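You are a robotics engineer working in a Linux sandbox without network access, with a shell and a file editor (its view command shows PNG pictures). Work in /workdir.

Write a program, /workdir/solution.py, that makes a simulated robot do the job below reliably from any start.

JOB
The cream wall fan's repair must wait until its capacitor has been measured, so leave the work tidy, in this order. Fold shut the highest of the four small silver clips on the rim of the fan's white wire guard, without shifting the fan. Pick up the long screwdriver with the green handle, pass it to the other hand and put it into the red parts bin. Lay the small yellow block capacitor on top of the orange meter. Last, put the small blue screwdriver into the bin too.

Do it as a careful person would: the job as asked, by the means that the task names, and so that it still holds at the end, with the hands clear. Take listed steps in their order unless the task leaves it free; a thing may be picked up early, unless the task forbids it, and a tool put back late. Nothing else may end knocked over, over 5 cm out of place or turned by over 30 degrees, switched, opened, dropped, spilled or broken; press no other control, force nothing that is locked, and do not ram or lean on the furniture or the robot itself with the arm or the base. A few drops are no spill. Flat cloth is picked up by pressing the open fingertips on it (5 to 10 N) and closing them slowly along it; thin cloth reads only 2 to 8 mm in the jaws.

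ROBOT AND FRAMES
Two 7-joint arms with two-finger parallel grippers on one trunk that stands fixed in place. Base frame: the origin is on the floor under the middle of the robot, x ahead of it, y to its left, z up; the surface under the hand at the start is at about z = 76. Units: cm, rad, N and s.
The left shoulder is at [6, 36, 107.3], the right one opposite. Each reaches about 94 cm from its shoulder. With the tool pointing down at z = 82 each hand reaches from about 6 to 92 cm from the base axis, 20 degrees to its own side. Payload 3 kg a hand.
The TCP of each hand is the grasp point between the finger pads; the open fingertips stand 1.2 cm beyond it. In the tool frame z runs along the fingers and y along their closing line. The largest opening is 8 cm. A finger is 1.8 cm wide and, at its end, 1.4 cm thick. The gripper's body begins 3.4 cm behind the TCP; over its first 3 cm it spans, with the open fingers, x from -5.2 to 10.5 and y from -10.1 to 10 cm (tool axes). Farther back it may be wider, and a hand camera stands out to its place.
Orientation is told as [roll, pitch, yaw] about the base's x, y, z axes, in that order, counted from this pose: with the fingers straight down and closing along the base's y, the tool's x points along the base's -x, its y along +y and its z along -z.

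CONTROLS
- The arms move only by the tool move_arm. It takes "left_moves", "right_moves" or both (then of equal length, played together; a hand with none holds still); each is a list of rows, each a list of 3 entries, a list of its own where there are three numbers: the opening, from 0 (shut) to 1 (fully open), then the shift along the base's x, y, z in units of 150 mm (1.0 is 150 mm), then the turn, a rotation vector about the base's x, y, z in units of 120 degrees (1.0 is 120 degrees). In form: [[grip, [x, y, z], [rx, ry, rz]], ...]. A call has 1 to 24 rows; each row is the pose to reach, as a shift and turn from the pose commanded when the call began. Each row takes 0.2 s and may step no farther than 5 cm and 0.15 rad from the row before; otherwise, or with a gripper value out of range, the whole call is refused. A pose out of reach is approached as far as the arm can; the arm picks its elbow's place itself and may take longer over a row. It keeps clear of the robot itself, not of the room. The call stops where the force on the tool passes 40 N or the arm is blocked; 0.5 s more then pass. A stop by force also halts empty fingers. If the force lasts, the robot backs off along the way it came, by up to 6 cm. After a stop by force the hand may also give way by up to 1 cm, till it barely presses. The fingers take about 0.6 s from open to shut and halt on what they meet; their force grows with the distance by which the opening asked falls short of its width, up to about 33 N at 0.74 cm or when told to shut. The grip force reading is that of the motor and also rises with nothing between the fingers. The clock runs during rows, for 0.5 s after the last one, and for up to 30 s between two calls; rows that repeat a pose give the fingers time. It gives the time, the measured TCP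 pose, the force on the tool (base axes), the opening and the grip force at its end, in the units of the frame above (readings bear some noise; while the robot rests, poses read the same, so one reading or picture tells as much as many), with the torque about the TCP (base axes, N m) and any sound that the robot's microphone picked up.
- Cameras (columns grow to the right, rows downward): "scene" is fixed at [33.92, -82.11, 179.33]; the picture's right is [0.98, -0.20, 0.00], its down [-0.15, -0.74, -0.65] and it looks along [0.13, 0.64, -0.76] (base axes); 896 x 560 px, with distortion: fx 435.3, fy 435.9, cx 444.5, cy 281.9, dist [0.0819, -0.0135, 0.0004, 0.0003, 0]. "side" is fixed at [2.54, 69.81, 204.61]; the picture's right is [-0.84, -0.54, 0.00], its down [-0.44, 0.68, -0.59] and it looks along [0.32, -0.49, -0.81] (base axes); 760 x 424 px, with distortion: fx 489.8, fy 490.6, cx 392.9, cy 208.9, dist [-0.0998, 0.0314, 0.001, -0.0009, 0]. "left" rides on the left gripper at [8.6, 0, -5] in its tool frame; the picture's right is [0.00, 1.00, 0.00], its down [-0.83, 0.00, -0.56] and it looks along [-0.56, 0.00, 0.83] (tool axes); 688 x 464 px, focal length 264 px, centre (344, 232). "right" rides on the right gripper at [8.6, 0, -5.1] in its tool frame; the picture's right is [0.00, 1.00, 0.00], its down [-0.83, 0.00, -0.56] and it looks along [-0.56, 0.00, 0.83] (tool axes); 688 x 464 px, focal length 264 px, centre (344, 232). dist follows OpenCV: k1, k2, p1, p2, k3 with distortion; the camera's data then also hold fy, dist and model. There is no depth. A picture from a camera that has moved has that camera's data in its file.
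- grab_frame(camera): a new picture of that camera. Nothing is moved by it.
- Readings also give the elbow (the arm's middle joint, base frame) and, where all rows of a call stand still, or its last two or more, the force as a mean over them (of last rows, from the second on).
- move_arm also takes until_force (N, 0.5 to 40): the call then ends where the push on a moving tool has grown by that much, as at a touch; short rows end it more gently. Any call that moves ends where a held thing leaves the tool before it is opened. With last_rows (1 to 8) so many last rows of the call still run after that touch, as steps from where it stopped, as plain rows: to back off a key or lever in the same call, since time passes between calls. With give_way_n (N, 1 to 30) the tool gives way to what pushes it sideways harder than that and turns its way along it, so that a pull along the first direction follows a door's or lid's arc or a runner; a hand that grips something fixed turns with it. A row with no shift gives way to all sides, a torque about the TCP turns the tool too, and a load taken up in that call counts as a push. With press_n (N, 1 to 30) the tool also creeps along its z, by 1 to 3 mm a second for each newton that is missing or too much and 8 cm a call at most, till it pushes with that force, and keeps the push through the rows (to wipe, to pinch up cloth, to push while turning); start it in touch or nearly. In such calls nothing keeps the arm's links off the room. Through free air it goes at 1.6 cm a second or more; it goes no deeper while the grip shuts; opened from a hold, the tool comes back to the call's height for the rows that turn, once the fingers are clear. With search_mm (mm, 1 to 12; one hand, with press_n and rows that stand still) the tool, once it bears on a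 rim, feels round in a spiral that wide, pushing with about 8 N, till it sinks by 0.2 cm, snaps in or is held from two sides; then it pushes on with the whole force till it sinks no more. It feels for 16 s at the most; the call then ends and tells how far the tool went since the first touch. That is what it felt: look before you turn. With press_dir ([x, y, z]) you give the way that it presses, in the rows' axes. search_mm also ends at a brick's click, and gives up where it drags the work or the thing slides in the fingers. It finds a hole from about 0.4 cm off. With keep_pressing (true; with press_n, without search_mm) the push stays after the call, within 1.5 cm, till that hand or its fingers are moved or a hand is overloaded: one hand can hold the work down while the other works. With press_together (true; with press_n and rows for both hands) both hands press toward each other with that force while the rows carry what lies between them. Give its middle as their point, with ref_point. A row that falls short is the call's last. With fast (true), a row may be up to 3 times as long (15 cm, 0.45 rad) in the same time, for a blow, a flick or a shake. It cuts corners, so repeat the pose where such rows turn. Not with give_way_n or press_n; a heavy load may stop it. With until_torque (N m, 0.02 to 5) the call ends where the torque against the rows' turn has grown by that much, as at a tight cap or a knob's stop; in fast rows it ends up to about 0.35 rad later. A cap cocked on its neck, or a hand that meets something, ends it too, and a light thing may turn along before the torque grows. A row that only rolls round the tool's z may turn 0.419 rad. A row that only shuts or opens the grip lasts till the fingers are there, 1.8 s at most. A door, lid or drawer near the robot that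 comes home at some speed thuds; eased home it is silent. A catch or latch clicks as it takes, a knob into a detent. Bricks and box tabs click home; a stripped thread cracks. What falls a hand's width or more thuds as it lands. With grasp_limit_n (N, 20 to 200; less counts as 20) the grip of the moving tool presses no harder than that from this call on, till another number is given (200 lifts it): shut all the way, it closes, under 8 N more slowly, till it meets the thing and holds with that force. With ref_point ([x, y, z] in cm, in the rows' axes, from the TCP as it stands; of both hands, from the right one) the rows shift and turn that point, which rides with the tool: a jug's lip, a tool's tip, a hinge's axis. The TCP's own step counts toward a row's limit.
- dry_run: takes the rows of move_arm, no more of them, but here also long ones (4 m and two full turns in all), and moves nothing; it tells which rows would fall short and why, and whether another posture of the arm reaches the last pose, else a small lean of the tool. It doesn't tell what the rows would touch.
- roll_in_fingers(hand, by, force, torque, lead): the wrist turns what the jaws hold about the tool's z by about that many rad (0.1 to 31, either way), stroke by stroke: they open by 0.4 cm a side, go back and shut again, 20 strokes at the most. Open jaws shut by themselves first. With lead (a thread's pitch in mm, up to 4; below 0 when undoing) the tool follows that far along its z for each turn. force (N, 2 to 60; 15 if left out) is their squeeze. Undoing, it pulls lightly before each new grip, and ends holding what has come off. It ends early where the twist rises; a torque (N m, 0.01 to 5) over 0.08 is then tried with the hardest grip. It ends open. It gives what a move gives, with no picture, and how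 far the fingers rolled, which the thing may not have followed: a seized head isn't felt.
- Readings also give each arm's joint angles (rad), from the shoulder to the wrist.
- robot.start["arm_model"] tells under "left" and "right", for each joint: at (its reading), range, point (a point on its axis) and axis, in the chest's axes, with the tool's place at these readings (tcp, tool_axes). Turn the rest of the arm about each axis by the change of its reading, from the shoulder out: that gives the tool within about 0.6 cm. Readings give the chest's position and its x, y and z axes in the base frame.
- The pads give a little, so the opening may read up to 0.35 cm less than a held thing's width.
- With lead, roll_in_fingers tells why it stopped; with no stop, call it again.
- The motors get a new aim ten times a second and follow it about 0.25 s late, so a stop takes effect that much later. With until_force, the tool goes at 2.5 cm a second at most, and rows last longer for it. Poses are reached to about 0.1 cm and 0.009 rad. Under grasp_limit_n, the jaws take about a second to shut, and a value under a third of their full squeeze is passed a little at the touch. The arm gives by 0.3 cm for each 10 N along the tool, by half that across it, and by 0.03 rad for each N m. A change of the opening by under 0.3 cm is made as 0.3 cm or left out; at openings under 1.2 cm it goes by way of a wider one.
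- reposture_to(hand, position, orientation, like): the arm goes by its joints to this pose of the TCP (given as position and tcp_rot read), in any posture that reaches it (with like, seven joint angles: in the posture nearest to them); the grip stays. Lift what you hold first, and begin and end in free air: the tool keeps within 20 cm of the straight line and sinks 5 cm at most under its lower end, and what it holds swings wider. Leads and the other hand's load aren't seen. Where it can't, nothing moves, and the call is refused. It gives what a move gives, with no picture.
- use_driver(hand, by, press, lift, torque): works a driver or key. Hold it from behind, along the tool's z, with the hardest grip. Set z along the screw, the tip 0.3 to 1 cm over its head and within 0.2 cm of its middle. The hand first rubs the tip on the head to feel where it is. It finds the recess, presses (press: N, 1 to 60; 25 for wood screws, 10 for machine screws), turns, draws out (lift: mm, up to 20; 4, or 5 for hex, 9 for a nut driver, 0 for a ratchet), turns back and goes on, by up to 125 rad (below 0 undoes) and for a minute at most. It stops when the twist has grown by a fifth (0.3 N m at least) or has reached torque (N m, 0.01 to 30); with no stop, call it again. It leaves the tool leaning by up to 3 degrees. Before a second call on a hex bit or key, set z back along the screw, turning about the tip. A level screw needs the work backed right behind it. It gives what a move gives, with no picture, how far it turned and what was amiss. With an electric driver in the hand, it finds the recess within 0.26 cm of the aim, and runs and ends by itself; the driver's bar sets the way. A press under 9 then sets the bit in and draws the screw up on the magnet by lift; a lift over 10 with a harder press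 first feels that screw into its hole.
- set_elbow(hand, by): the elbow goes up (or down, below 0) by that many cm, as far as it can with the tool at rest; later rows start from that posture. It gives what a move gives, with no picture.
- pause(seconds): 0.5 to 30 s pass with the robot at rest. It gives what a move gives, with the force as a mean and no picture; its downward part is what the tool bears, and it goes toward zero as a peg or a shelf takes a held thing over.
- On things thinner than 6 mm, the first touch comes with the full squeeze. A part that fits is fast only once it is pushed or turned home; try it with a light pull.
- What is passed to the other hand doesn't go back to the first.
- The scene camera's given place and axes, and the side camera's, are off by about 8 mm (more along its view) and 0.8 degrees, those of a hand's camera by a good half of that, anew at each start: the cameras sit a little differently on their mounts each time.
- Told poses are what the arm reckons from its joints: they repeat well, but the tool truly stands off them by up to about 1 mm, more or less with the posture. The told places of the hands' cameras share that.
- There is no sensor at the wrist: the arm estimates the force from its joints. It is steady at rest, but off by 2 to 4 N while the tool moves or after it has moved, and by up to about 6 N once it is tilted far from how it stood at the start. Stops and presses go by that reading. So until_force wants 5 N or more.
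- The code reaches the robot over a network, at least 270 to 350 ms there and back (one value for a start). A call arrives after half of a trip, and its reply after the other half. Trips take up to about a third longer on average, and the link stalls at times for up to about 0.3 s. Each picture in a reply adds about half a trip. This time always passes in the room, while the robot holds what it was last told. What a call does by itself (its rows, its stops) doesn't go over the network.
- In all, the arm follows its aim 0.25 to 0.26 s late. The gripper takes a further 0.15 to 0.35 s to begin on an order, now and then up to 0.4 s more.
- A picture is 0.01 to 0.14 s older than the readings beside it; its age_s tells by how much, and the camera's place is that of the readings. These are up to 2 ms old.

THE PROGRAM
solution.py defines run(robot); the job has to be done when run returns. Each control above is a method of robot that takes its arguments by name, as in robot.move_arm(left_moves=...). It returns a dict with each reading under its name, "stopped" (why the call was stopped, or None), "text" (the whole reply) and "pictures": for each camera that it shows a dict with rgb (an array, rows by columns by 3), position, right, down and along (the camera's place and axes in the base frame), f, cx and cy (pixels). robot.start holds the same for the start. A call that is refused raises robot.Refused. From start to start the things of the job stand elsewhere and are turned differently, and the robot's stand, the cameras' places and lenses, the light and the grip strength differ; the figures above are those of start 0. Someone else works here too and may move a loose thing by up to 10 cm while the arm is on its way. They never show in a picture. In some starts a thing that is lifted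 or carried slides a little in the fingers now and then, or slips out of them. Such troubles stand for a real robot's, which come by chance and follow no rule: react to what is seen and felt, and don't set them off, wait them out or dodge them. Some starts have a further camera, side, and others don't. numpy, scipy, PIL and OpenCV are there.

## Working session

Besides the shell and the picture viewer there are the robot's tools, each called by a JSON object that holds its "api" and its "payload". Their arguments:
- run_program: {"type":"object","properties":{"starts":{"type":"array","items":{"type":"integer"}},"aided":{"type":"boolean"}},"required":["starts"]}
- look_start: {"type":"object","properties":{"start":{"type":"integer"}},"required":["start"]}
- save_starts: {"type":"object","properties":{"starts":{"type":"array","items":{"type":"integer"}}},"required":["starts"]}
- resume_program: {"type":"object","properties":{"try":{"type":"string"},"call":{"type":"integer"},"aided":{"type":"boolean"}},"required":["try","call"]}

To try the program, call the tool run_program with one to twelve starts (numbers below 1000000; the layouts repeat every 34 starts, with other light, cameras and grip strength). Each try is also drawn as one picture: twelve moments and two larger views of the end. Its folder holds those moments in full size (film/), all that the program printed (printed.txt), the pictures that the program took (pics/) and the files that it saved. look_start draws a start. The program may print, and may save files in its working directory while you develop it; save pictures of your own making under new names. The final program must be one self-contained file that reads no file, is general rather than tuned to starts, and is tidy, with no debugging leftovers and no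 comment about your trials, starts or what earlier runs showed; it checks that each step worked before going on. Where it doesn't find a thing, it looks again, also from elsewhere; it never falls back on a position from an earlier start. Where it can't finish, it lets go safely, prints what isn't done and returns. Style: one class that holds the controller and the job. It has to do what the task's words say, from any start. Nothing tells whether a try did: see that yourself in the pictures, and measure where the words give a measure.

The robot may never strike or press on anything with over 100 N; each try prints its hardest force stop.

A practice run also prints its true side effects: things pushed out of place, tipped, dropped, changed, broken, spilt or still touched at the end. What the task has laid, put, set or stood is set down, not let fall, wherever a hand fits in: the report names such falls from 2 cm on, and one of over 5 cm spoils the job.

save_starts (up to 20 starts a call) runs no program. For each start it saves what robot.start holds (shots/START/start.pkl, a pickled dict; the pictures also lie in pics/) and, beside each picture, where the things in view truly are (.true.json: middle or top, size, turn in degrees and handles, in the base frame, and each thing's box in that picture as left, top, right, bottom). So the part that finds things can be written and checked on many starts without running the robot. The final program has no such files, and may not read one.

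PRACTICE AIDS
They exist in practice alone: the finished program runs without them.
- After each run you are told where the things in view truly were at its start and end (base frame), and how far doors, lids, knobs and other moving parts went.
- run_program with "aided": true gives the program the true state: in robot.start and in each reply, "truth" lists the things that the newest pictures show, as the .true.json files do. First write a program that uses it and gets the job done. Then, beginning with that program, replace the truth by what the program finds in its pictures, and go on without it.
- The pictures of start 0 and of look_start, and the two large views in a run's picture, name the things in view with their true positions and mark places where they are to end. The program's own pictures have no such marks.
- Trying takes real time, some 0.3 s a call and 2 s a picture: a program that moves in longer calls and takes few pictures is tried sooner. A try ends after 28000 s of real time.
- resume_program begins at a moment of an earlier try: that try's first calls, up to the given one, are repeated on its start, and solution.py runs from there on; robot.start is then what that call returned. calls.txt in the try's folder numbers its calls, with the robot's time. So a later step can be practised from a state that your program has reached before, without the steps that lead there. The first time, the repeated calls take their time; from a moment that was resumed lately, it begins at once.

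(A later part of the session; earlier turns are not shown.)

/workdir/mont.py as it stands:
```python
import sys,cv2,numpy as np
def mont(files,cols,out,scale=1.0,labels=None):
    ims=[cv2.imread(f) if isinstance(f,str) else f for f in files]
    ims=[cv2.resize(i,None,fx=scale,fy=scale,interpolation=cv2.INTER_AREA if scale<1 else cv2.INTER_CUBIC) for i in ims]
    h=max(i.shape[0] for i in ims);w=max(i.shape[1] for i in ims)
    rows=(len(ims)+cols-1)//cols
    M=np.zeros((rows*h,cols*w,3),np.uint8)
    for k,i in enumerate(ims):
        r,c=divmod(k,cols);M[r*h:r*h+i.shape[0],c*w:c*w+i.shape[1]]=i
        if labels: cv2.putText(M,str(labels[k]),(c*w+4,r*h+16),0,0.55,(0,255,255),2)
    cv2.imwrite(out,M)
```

View /workdir/v/a.png

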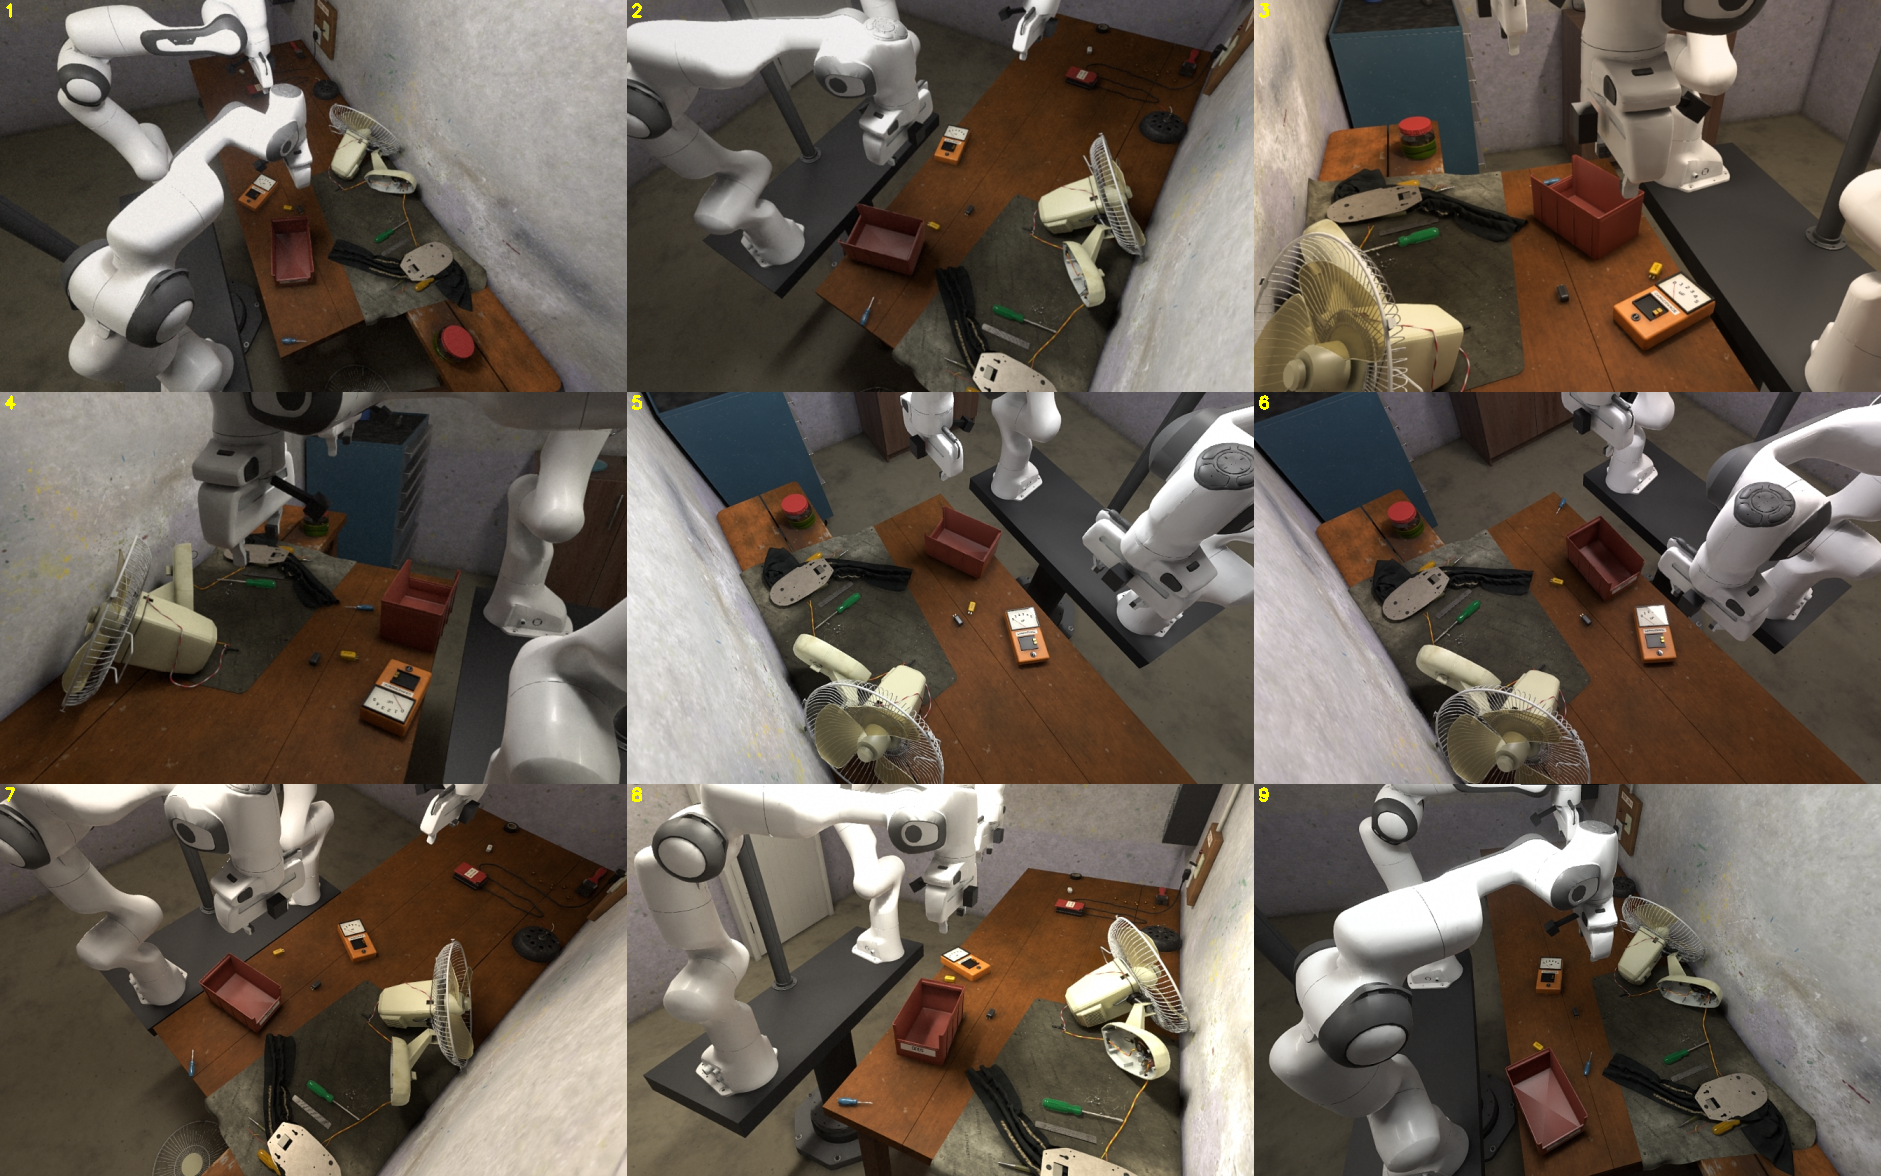

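View /workdir/v/b.png

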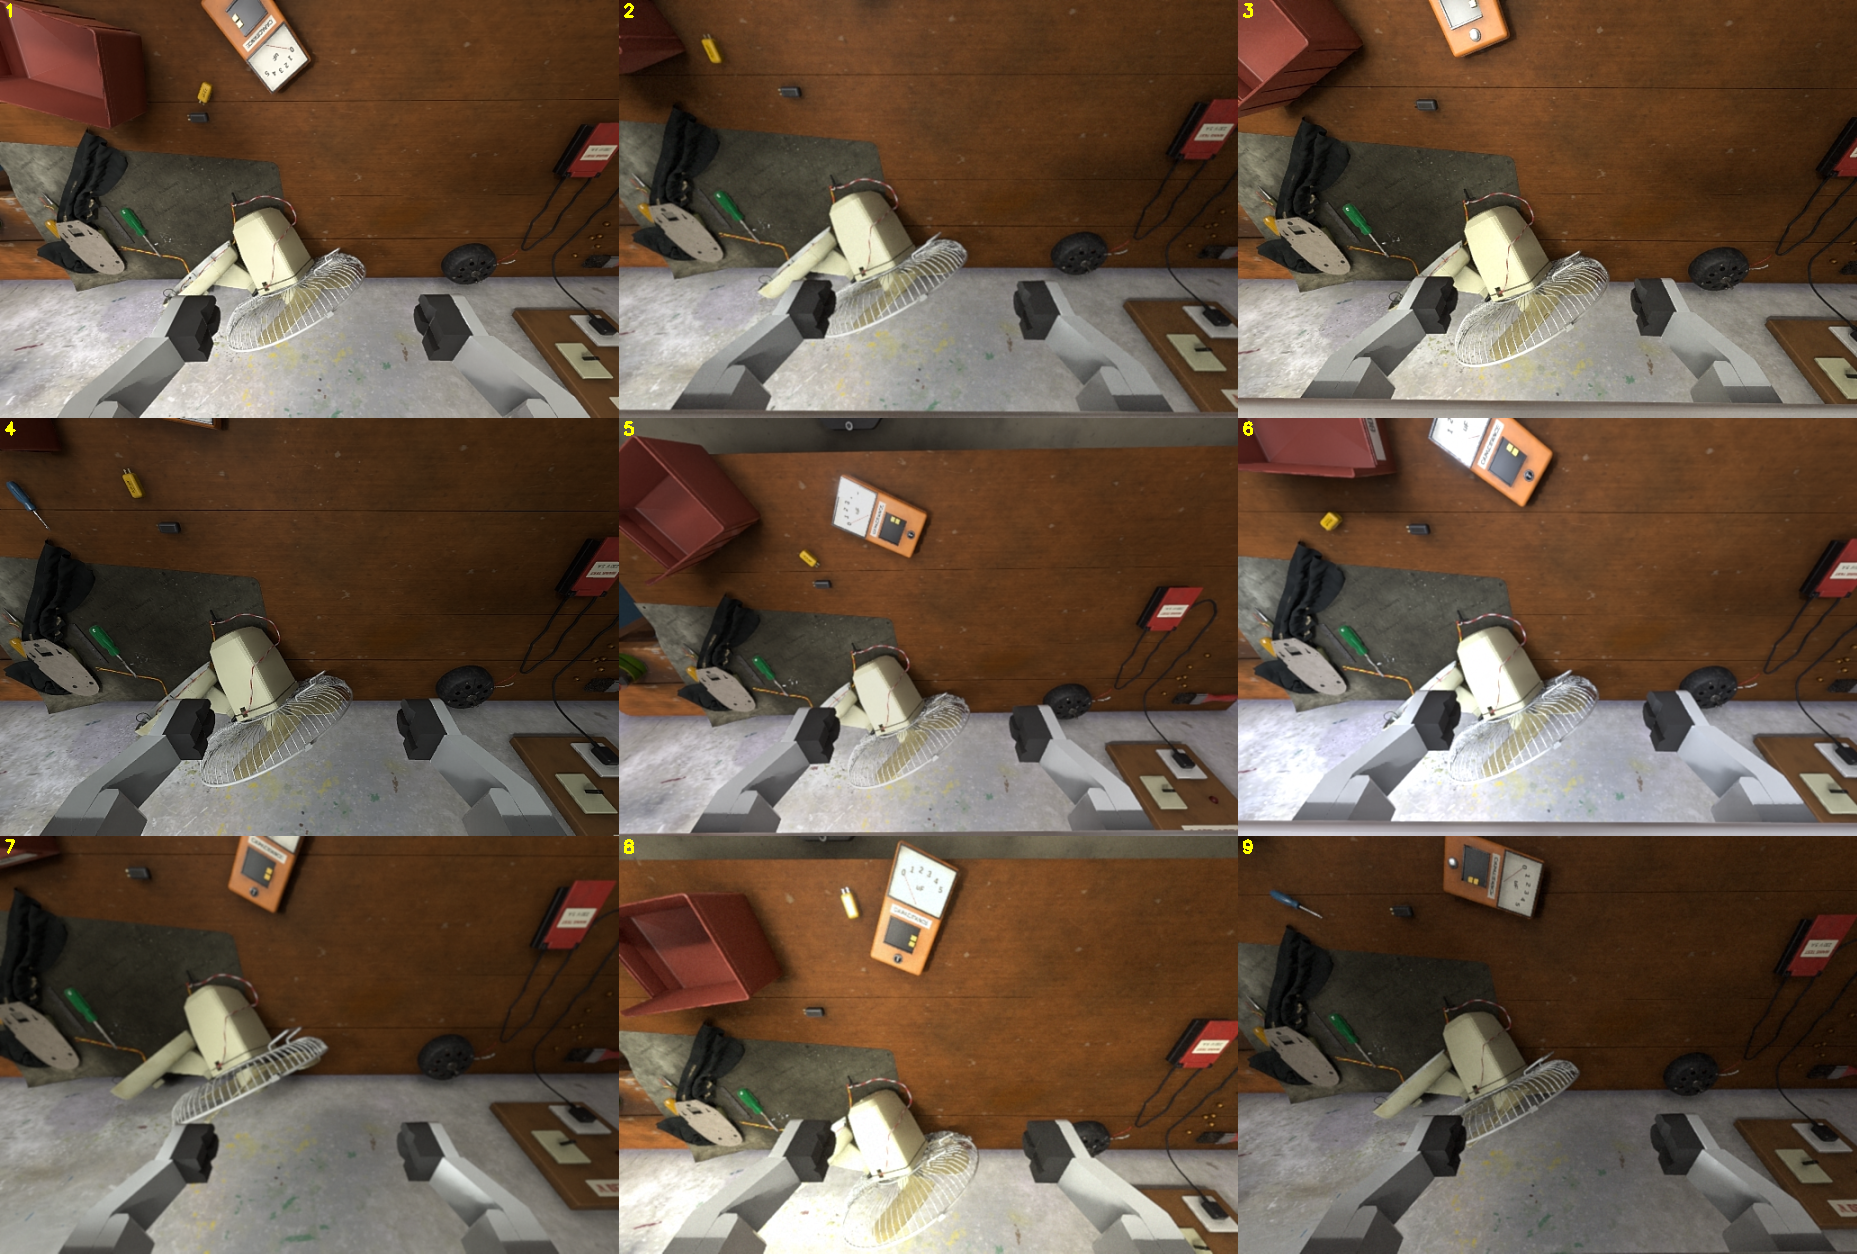

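View /workdir/v/c.png

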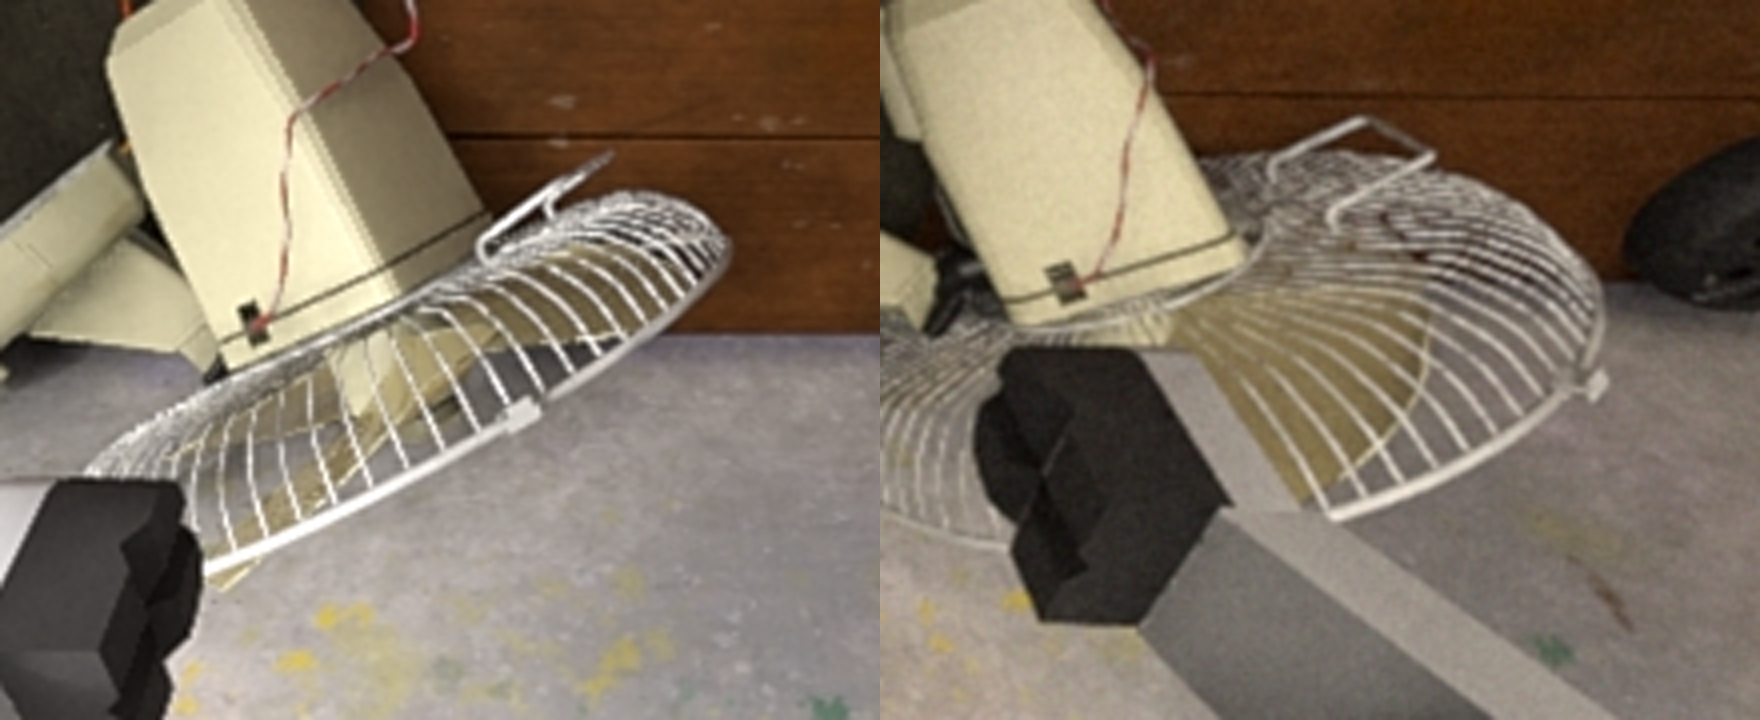

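```bash
cd /workdir; cat > lib0.py <<'E'
import numpy as np, cv2, pickle, time
from scipy.spatial.transform import Rotation as Rot
R0=np.diag([-1.,1,-1])
def unit(v): v=np.asarray(v,float); return v/np.linalg.norm(v)
def frame(z,x):
    z=unit(z); x=np.asarray(x,float); x=unit(x-z*(x@z)); return np.c_[x,np.cross(z,x),z]
def rpy(r,p,y): return Rot.from_euler('xyz',[r,p,y],degrees=True).as_matrix()@R0
CAMP=np.array([8.6,0,-5.05]); CAMR=np.c_[[0,1,0],[-0.8276,0,-0.5614],[-0.5614,0,0.8276]]
def lookpose(eye,target,down):
    a=unit(np.asarray(target,float)-eye); d=np.asarray(down,float); d=unit(d-a*(d@a)); r=np.cross(d,a)
    R=np.c_[r,d,a]@CAMR.T
    R=Rot.from_matrix(R).as_matrix()
    return np.asarray(eye)-R@CAMP,R
class B:
    def __init__(s,robot):
        s.r=robot; s.last=robot.start; s.grip={h:min(1,robot.start[h+'_grip_width']/8) for h in('left','right')}; s.n=0
        s.truth={t['name']:t for t in (robot.start.get('truth') or [])} if isinstance(robot.start.get('truth'),list) else robot.start.get('truth')
    def pose(s,h):
        return np.array(s.last[h+'_position']),Rot.from_euler('xyz',s.last[h+'_tcp_rot']).as_matrix()@R0
    def rows(s,h,p,R,g,step=4.5,ang=0.14,n=None):
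        p0,Ra=s.pose(h); d=np.asarray(p,float)-p0; w=Rot.from_matrix(R@Ra.T).as_rotvec()
        n=n or max(1,int(np.ceil(max(np.linalg.norm(d)/step,np.linalg.norm(w)/ang))))
        return [[g,list(d*k/n/15),list(w*k/n/np.radians(120))] for k in range(1,n+1)]
    def go(s,h,p=None,R=None,g=None,step=4.5,ang=0.14,**kw):
        p=s.pose(h)[0] if p is None else p; R=s.pose(h)[1] if R is None else R
        if g is not None: s.grip[h]=g
        for it in range(5):
            rows=s.rows(h,p,R,s.grip[h],step,ang)
            s.last=s.r.move_arm(**{h+'_moves':rows[:24]},**kw)
            if s.last['stopped'] or len(rows)<=24: break
        q,Q=s.pose(h)
        print('go',h,np.round(p,1),'err',np.round(q-p,2),round(Rot.from_matrix(Q@R.T).magnitude(),3),'F',s.last[h+'_wrist_force'],'w',s.last[h+'_grip_width'],s.last['stopped'],'t',s.last['clock'])
        return s.last
    def pic(s,cam,name):
        r=s.r.grab_frame(camera=cam); p=r['pictures'][cam]
        pickle.dump((p,{k:v for k,v in r.items() if k!='pictures'}),open(name+'.pkl','wb'))
        cv2.imwrite(name+'.png',p['rgb'][...,::-1]); return r
E
cat lib0.py > solution.py; cat >> solution.py <<'E'
def run(robot):
    b=B(robot)
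    print(type(robot.start.get('truth')), str(robot.start.get('truth'))[:300], dir(robot))
    piv=np.array([79.0,22.5,105.7]); tan=unit([0.11,-0.83,0.54]); ax=unit([0.77,0.41,0.47]); rad=np.cross(tan,ax)
    print(rad)
    views=[piv+[-8,0,16],piv+[-14,8,8],piv+[-12,-8,10],piv+[-3,10,12]]
    for k,e in enumerate(views):
        p,R=lookpose(e,piv,[1,0,0.5])
        r=b.go('left',p,R)
        if k==0: print(r['text'],r.keys(),list(r['pictures']))
        r=b.pic('left',f'clip{k}')
        if k==0: print(r['text'],r.keys())
    b.go('left',[45,20,110],rpy(0,0,0))
    p,R=lookpose(np.array([30,-23.6,108]),[35.5,-23.6,80],[1,0,0]); b.go('right',p,R); b.pic('right','bin0')
    p,R=lookpose(np.array([40,-12,108]),[45,20,114],[0,0,1]); 
    print(robot.dry_run(right_moves=b.rows('right',p,R,1,n=12))['text'])
    b.pic('scene','sc'); b.pic('side','sd')
E
```

```text
(no output)
```

{"api": "run_program", "payload": {"starts": [0], "aided": true}}

```text
start 0: the program ran to its end; ended at 20 s after 14 calls; force stops 0; side effects: none; picture: runs/003_start0/film.png
truly, at the start (base frame, cm): upper loop-side guard clip middle [78.3, 22.6, 106.0], turned to 80.0 degrees (shut 0.0, open 80.0); green screwdriver middle [83.2, -30.3, 77.4], turned 11.0 degrees; odds bin middle [35.5, -23.6, 82.2], turned -90.0 degrees; old capacitor middle [45.2, 2.3, 76.9], turned 146.0 degrees; capacitor meter middle [30.5, 23.3, 78.3], turned -54.0 degrees; small blue screwdriver middle [47.1, -53.8, 76.8], turned 56.0 degrees
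truly, at the end (base frame, cm): upper loop-side guard clip middle [78.3, 22.6, 106.0], turned to 80.0 degrees (shut 0.0, open 80.0); green screwdriver middle [83.2, -30.3, 77.4], turned 11.0 degrees; odds bin middle [35.5, -23.6, 82.2], turned -90.0 degrees; old capacitor middle [45.2, 2.3, 76.9], turned 146.0 degrees; capacitor meter middle [30.5, 23.3, 78.3], turned -54.0 degrees; small blue screwdriver middle [47.1, -53.8, 76.8], turned 56.0 degrees; new black capacitor middle [50.0, -5.4, 76.9], turned -90.0 degrees; meter test key middle [24.7, 19.0, 79.8], slid to -0.0 (shut 0.0, open 0.2); red motor lead middle [75.5, 10.3, 83.2]
truly, parts that move: upper loop-side guard clip turns from 0 (shut) to 80 (open) degrees: 80 at the start, 80 to 80 on the way, 80 at the end; fan rotor turns from 0 (shut) to 360 (open) degrees: -0 at the start, -0 to -0 on the way, -0 at the end; fan head turns from 0 (shut) to 35 (open) degrees: 0.1 at the start, 0.1 to 0.1 on the way, 0.1 at the end; fan tilt joint turns from 0 (shut) to 25 (open) degrees: -0 at the start, -0 to -0 on the way, -0 at the end; fan speed knob turns from 0 (shut) to 135 (open) degrees: 0 at the start, 0 to 0 on the way, 0 at the end; upper neck-side guard clip turns from 0 (shut) to 80 (open) degrees: 80 at the start, 80 to 80 on the way, 80 at the end; meter test key slides from 0 (shut) to 2 (open) mm: -0 at the start, -0 to -0 on the way, -0 at the end
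 '__delattr__', '__dict__', '__dir__', '__doc__', '__eq__', '__firstlineno__', '__format__', '__ge__', '__getattr__', '__getattribute__', '__getstate__', '__gt__', '__hash__', '__init__', '__init_subclass__', '__le__', '__lt__', '__module__', '__ne__', '__new__', '__reduce__', '__reduce_ex__', '__repr__', '__setattr__', '__sizeof__', '__static_attributes__', '__str__', '__subclasshook__', '__weakref__', '_answer', '_n', 'start']
[-0.61940641  0.36880764  0.69304639]
go left [ 78.9  22.5 115.6] err [-2.86  0.38  1.42] 0.019 F [0.3, 0.4, 1.1] w 8.0 None t 2.5
clock: 2.5
left_position: [76.0, 22.88, 116.98]
left_tcp_rot: [0.002, 0.114, 0.002]
left_wrist_force: [0.3, 0.4, 1.1]
left_moment: [0.1, 0.17, -0.04]
left_grip_width: 8.0
left_finger_force: 0.0
left_joint angles: [0.148, 0.84, 0.091, 0.517, -0.049, 1.897, 0.202]
left_elbow: [34.61, 30.9, 122.3]
left hand out of reach, approached as far as the arm can: row 7 (row 7: the arm is stretched; short by 3.2 cm and 0.017 rad)
right_position: [50.98, -21.73, 128.83]
right_tcp_rot: [0.0, 0.0, 0.0]
right_wrist_force: [1.9, 0.4, 0.1]
right_moment: [0.1, 0.35, -0.1]
right_grip_width: 8.0
right_finger_force: 0.1
right_joint angles: [0.108, -0.25, 0.166, 1.782, 0.04, 1.607, 0.272]
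right_elbow: [5.91, -34.59, 139.88]
left joints allow a turn about the tool's z of: [3.84, -1.92]
chest position: [0.01, -0.01, 107.3]
chest axes: [[1.0, -0.0001, 0.0], [0.0001, 1.0, 0.0], [0.0, 0.0, 1.0]] dict_keys(['stopped', 'text', 'clock', 'left_position', 'left_tcp_rot', 'left_wrist_force', 'left_moment', 'left_grip_width', 'left_finger_force', 'left_joint angles', 'left_elbow', 'left hand out of reach, approached as far as the arm can', 'right_position', 'right_tcp_rot', 'right_wrist_force', 'right_moment', 'right_grip_width', 'right_finger_force', 'right_joint angles', 'right_elbow', "left joints allow a turn about the tool's z of", 'chest position', 'chest axes', 'truth', 'pictures']) []
taken dict_keys(['stopped', 'text', 'taken', 'truth', 'pictures'])
go left [ 74.5  27.6 113. ] err [-0.02 -0.07 -0.01] 0.008 F [-1.3, -1.5, -1.6] w 8.0 None t 5.4
go left [ 76.1  17.9 113.5] err [0.01 0.06 0.03] 0.004 F [-0.3, 1.4, 1.2] w 8.0 None t 8.5
go left [ 81.7  26.4 112.3] err [-2.42 -3.66  0.6 ] 0.564 F [-1.0, 0.0, 0.5] w 8.0 None t 11.3
go left [ 45  20 110] err [-0.11  0.   -0.08] 0.004 F [-1.2, -0.8, 0.1] w 8.0 None t 15.1
go right [ 35.9 -23.6 100. ] err [-0.06 -0.03  0.01] 0.001 F [0.5, 2.1, 1.2] w 8.0 None t 17.6
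every row is in reach
```

```bash
cd /workdir; ls runs/003_start0 runs/003_start0/*/; cat runs/003_start0/calls.txt | cut -c1-200; head -c 600 runs/003_start0/printed.txt; python3 -c "
from mont import *
d='runs/003_start0/'
import glob
mont([glob.glob(d+f'**/clip{k}.png',recursive=True)[0] for k in range(4)],2,'v/a.png',1.4)
"
```

```text
runs/003_start0:
bin0.pkl
bin0.png
calls.txt
clip0.pkl
clip0.png
clip1.pkl
clip1.png
clip2.pkl
clip2.png
clip3.pkl
clip3.png
film
film.png
pics
printed.txt
sc.pkl
sc.png
sd.pkl
sd.png
solution.py

runs/003_start0/film/:
00_0s.png
01_0s.png
02_5s.png
03_5s.png
04_11s.png
05_11s.png
06_18s.png
07_18s.png
08_19s.png
09_19s.png
10_20s.png
11_20s.png

runs/003_start0/pics/:
000_left.json
000_left.png
000_right.json
000_right.png
000_scene.json
000_scene.png
000_side.json
000_side.png
002_left.json
002_left.png
005_left.json
005_left.png
007_left.json
007_left.png
010_left.json
010_left.png
014_right.json
014_right.png
016_scene.json
016_scene.png
017_side.json
017_side.png
1 2.5 s move_arm
2 2.9 s grab_frame
3 5.4 s move_arm
4 5.8 s grab_frame
5 8.5 s move_arm
6 8.9 s grab_frame
7 11.3 s move_arm
8 11.6 s grab_frame
9 15.1 s move_arm
10 17.6 s move_arm
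11 17.9 s grab_frame
12 18.5 s dry_run
13 18.9 s grab_frame
14 19.5 s grab_frame
<class 'list'> [{'name': 'upper loop-side guard clip', 'centre': [78.3, 22.6, 106.0], 'handles': [[78.0, 22.7, 106.2]], 'moves': 'turns', 'axis': [0.11, -0.83, 0.54], 'pivot': [79.0, 22.5, 105.7], 'now': 80.0, 'shut_open': [0.0, 80.0]}, {'name': 'green screwdriver', 'centre': [83.2, -30.3, 77.4], 'size': [18.8, 2. ['Refused', '__class__', '__delattr__', '__dict__', '__dir__', '__doc__', '__eq__', '__firstlineno__', '__format__', '__ge__', '__getattr__', '__getattribute__', '__getstate__', '__gt__', '__hash__', '__init__', '__init_subclass__', '__le__', '__lt__', '__module__', '__ne__', '__new_
```

View /workdir/v/a.png

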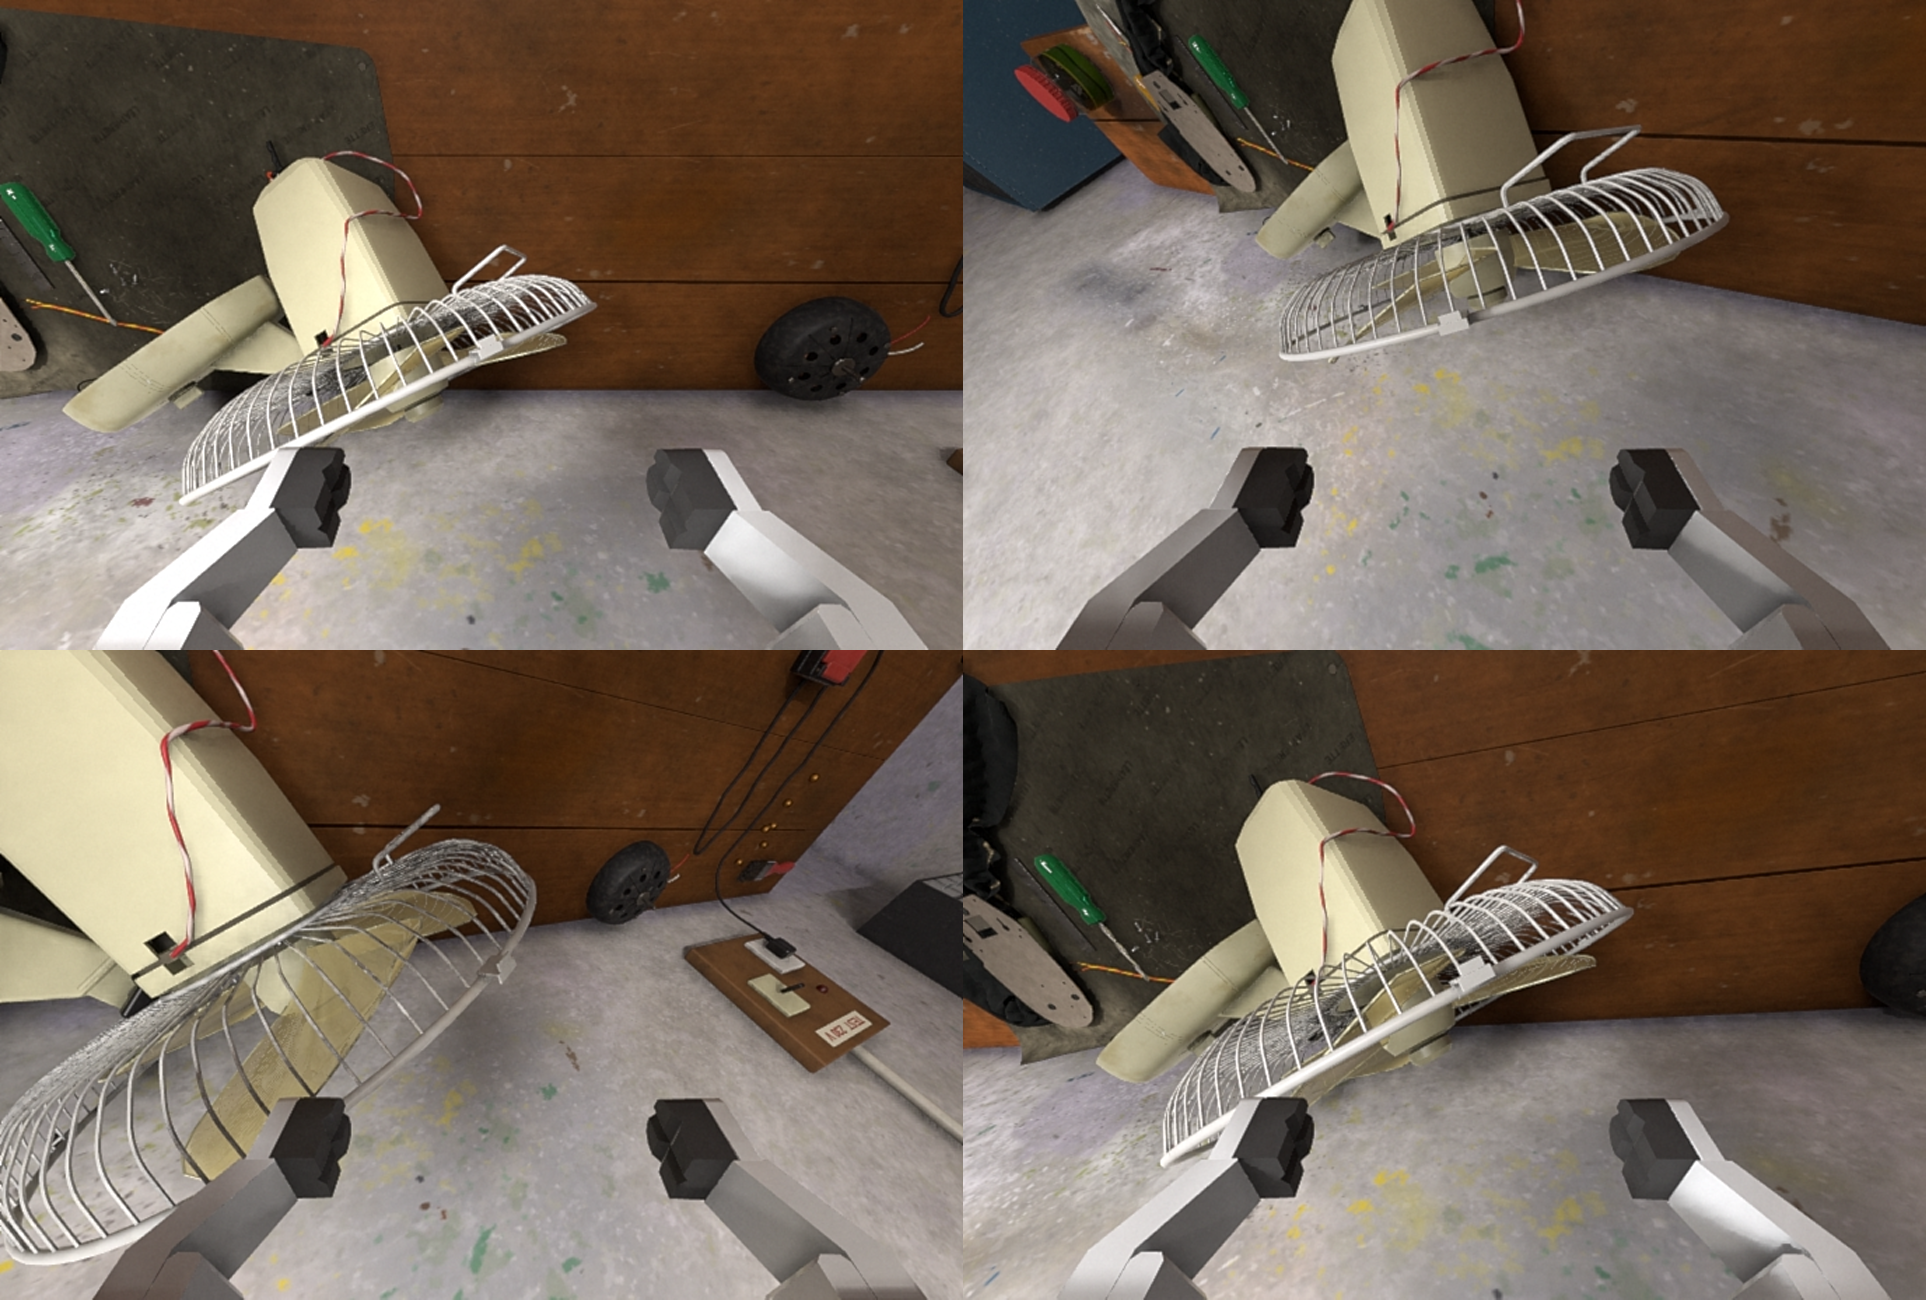

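```bash
cd /workdir; cat > dv.py <<'E'
import pickle,numpy as np,cv2,json,glob
from mont import mont
def proj(p,X):
    X=np.asarray(X,float); d=X-p['position']; z=d@p['along']; x=d@p['right']/z; y=d@p['down']/z
    if p.get('dist') is not None:
        k1,k2,p1,p2,k3=p['dist']; r2=x*x+y*y; g=1+k1*r2+k2*r2*r2+k3*r2**3
        x,y=x*g+2*p1*x*y+p2*(r2+2*x*x),y*g+p1*(r2+2*y*y)+2*p2*x*y
    return np.stack([p['cx']+p['f']*x,p['cy']+p.get('fy',p['f'])*y],-1)
def crop(p,X,half=30,s=8,marks=(),lines=()):
    u=proj(p,X); im=p['rgb'][...,::-1]
    x0,y0=int(u[0])-half,int(u[1])-half
    im=cv2.copyMakeBorder(im,500,500,500,500,cv2.BORDER_CONSTANT)[y0+500:y0+500+2*half,x0+500:x0+500+2*half]
    im=cv2.resize(im,None,fx=s,fy=s,interpolation=cv2.INTER_CUBIC)
    f=lambda M:tuple(int(v) for v in (proj(p,M)-[x0,y0]+0.5)*s)
    for M,c in marks: cv2.circle(im,f(M),3,c,-1)
    for A,Bb,c in lines: cv2.line(im,f(A),f(Bb),c,1)
    return im
def load(f): return pickle.load(open(f,'rb'))
E
python3 -c "
from dv import *
piv=np.array([79.0,22.5,105.7]);t=np.array([.11,-.83,.54])
ims=[]
for k in range(4):
    p,r=load(f'runs/003_start0/clip{k}.pkl')
    print(p['position'])
    ims.append(crop(p,piv,28,8))
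for k in range(4):
    p,r=load(f'runs/003_start0/clip{k}.pkl')
    ims.append(crop(p,piv,28,8,[(piv,(0,0,255)),([78,22.7,106.2],(0,255,0)),([78.3,22.6,106.0],(255,0,0))],[(piv-t,piv+t,(0,0,255))]))
mont(ims,4,'v/a.png')
mont(['runs/003_start0/bin0.png','runs/003_start0/sc.png'],2,'v/b.png',1.2)
"
```

```text
[ 68.    22.84 123.05]
[ 64.9   30.49 113.75]
[ 66.99  14.51 115.83]
[ 71.16  24.67 118.37]
```

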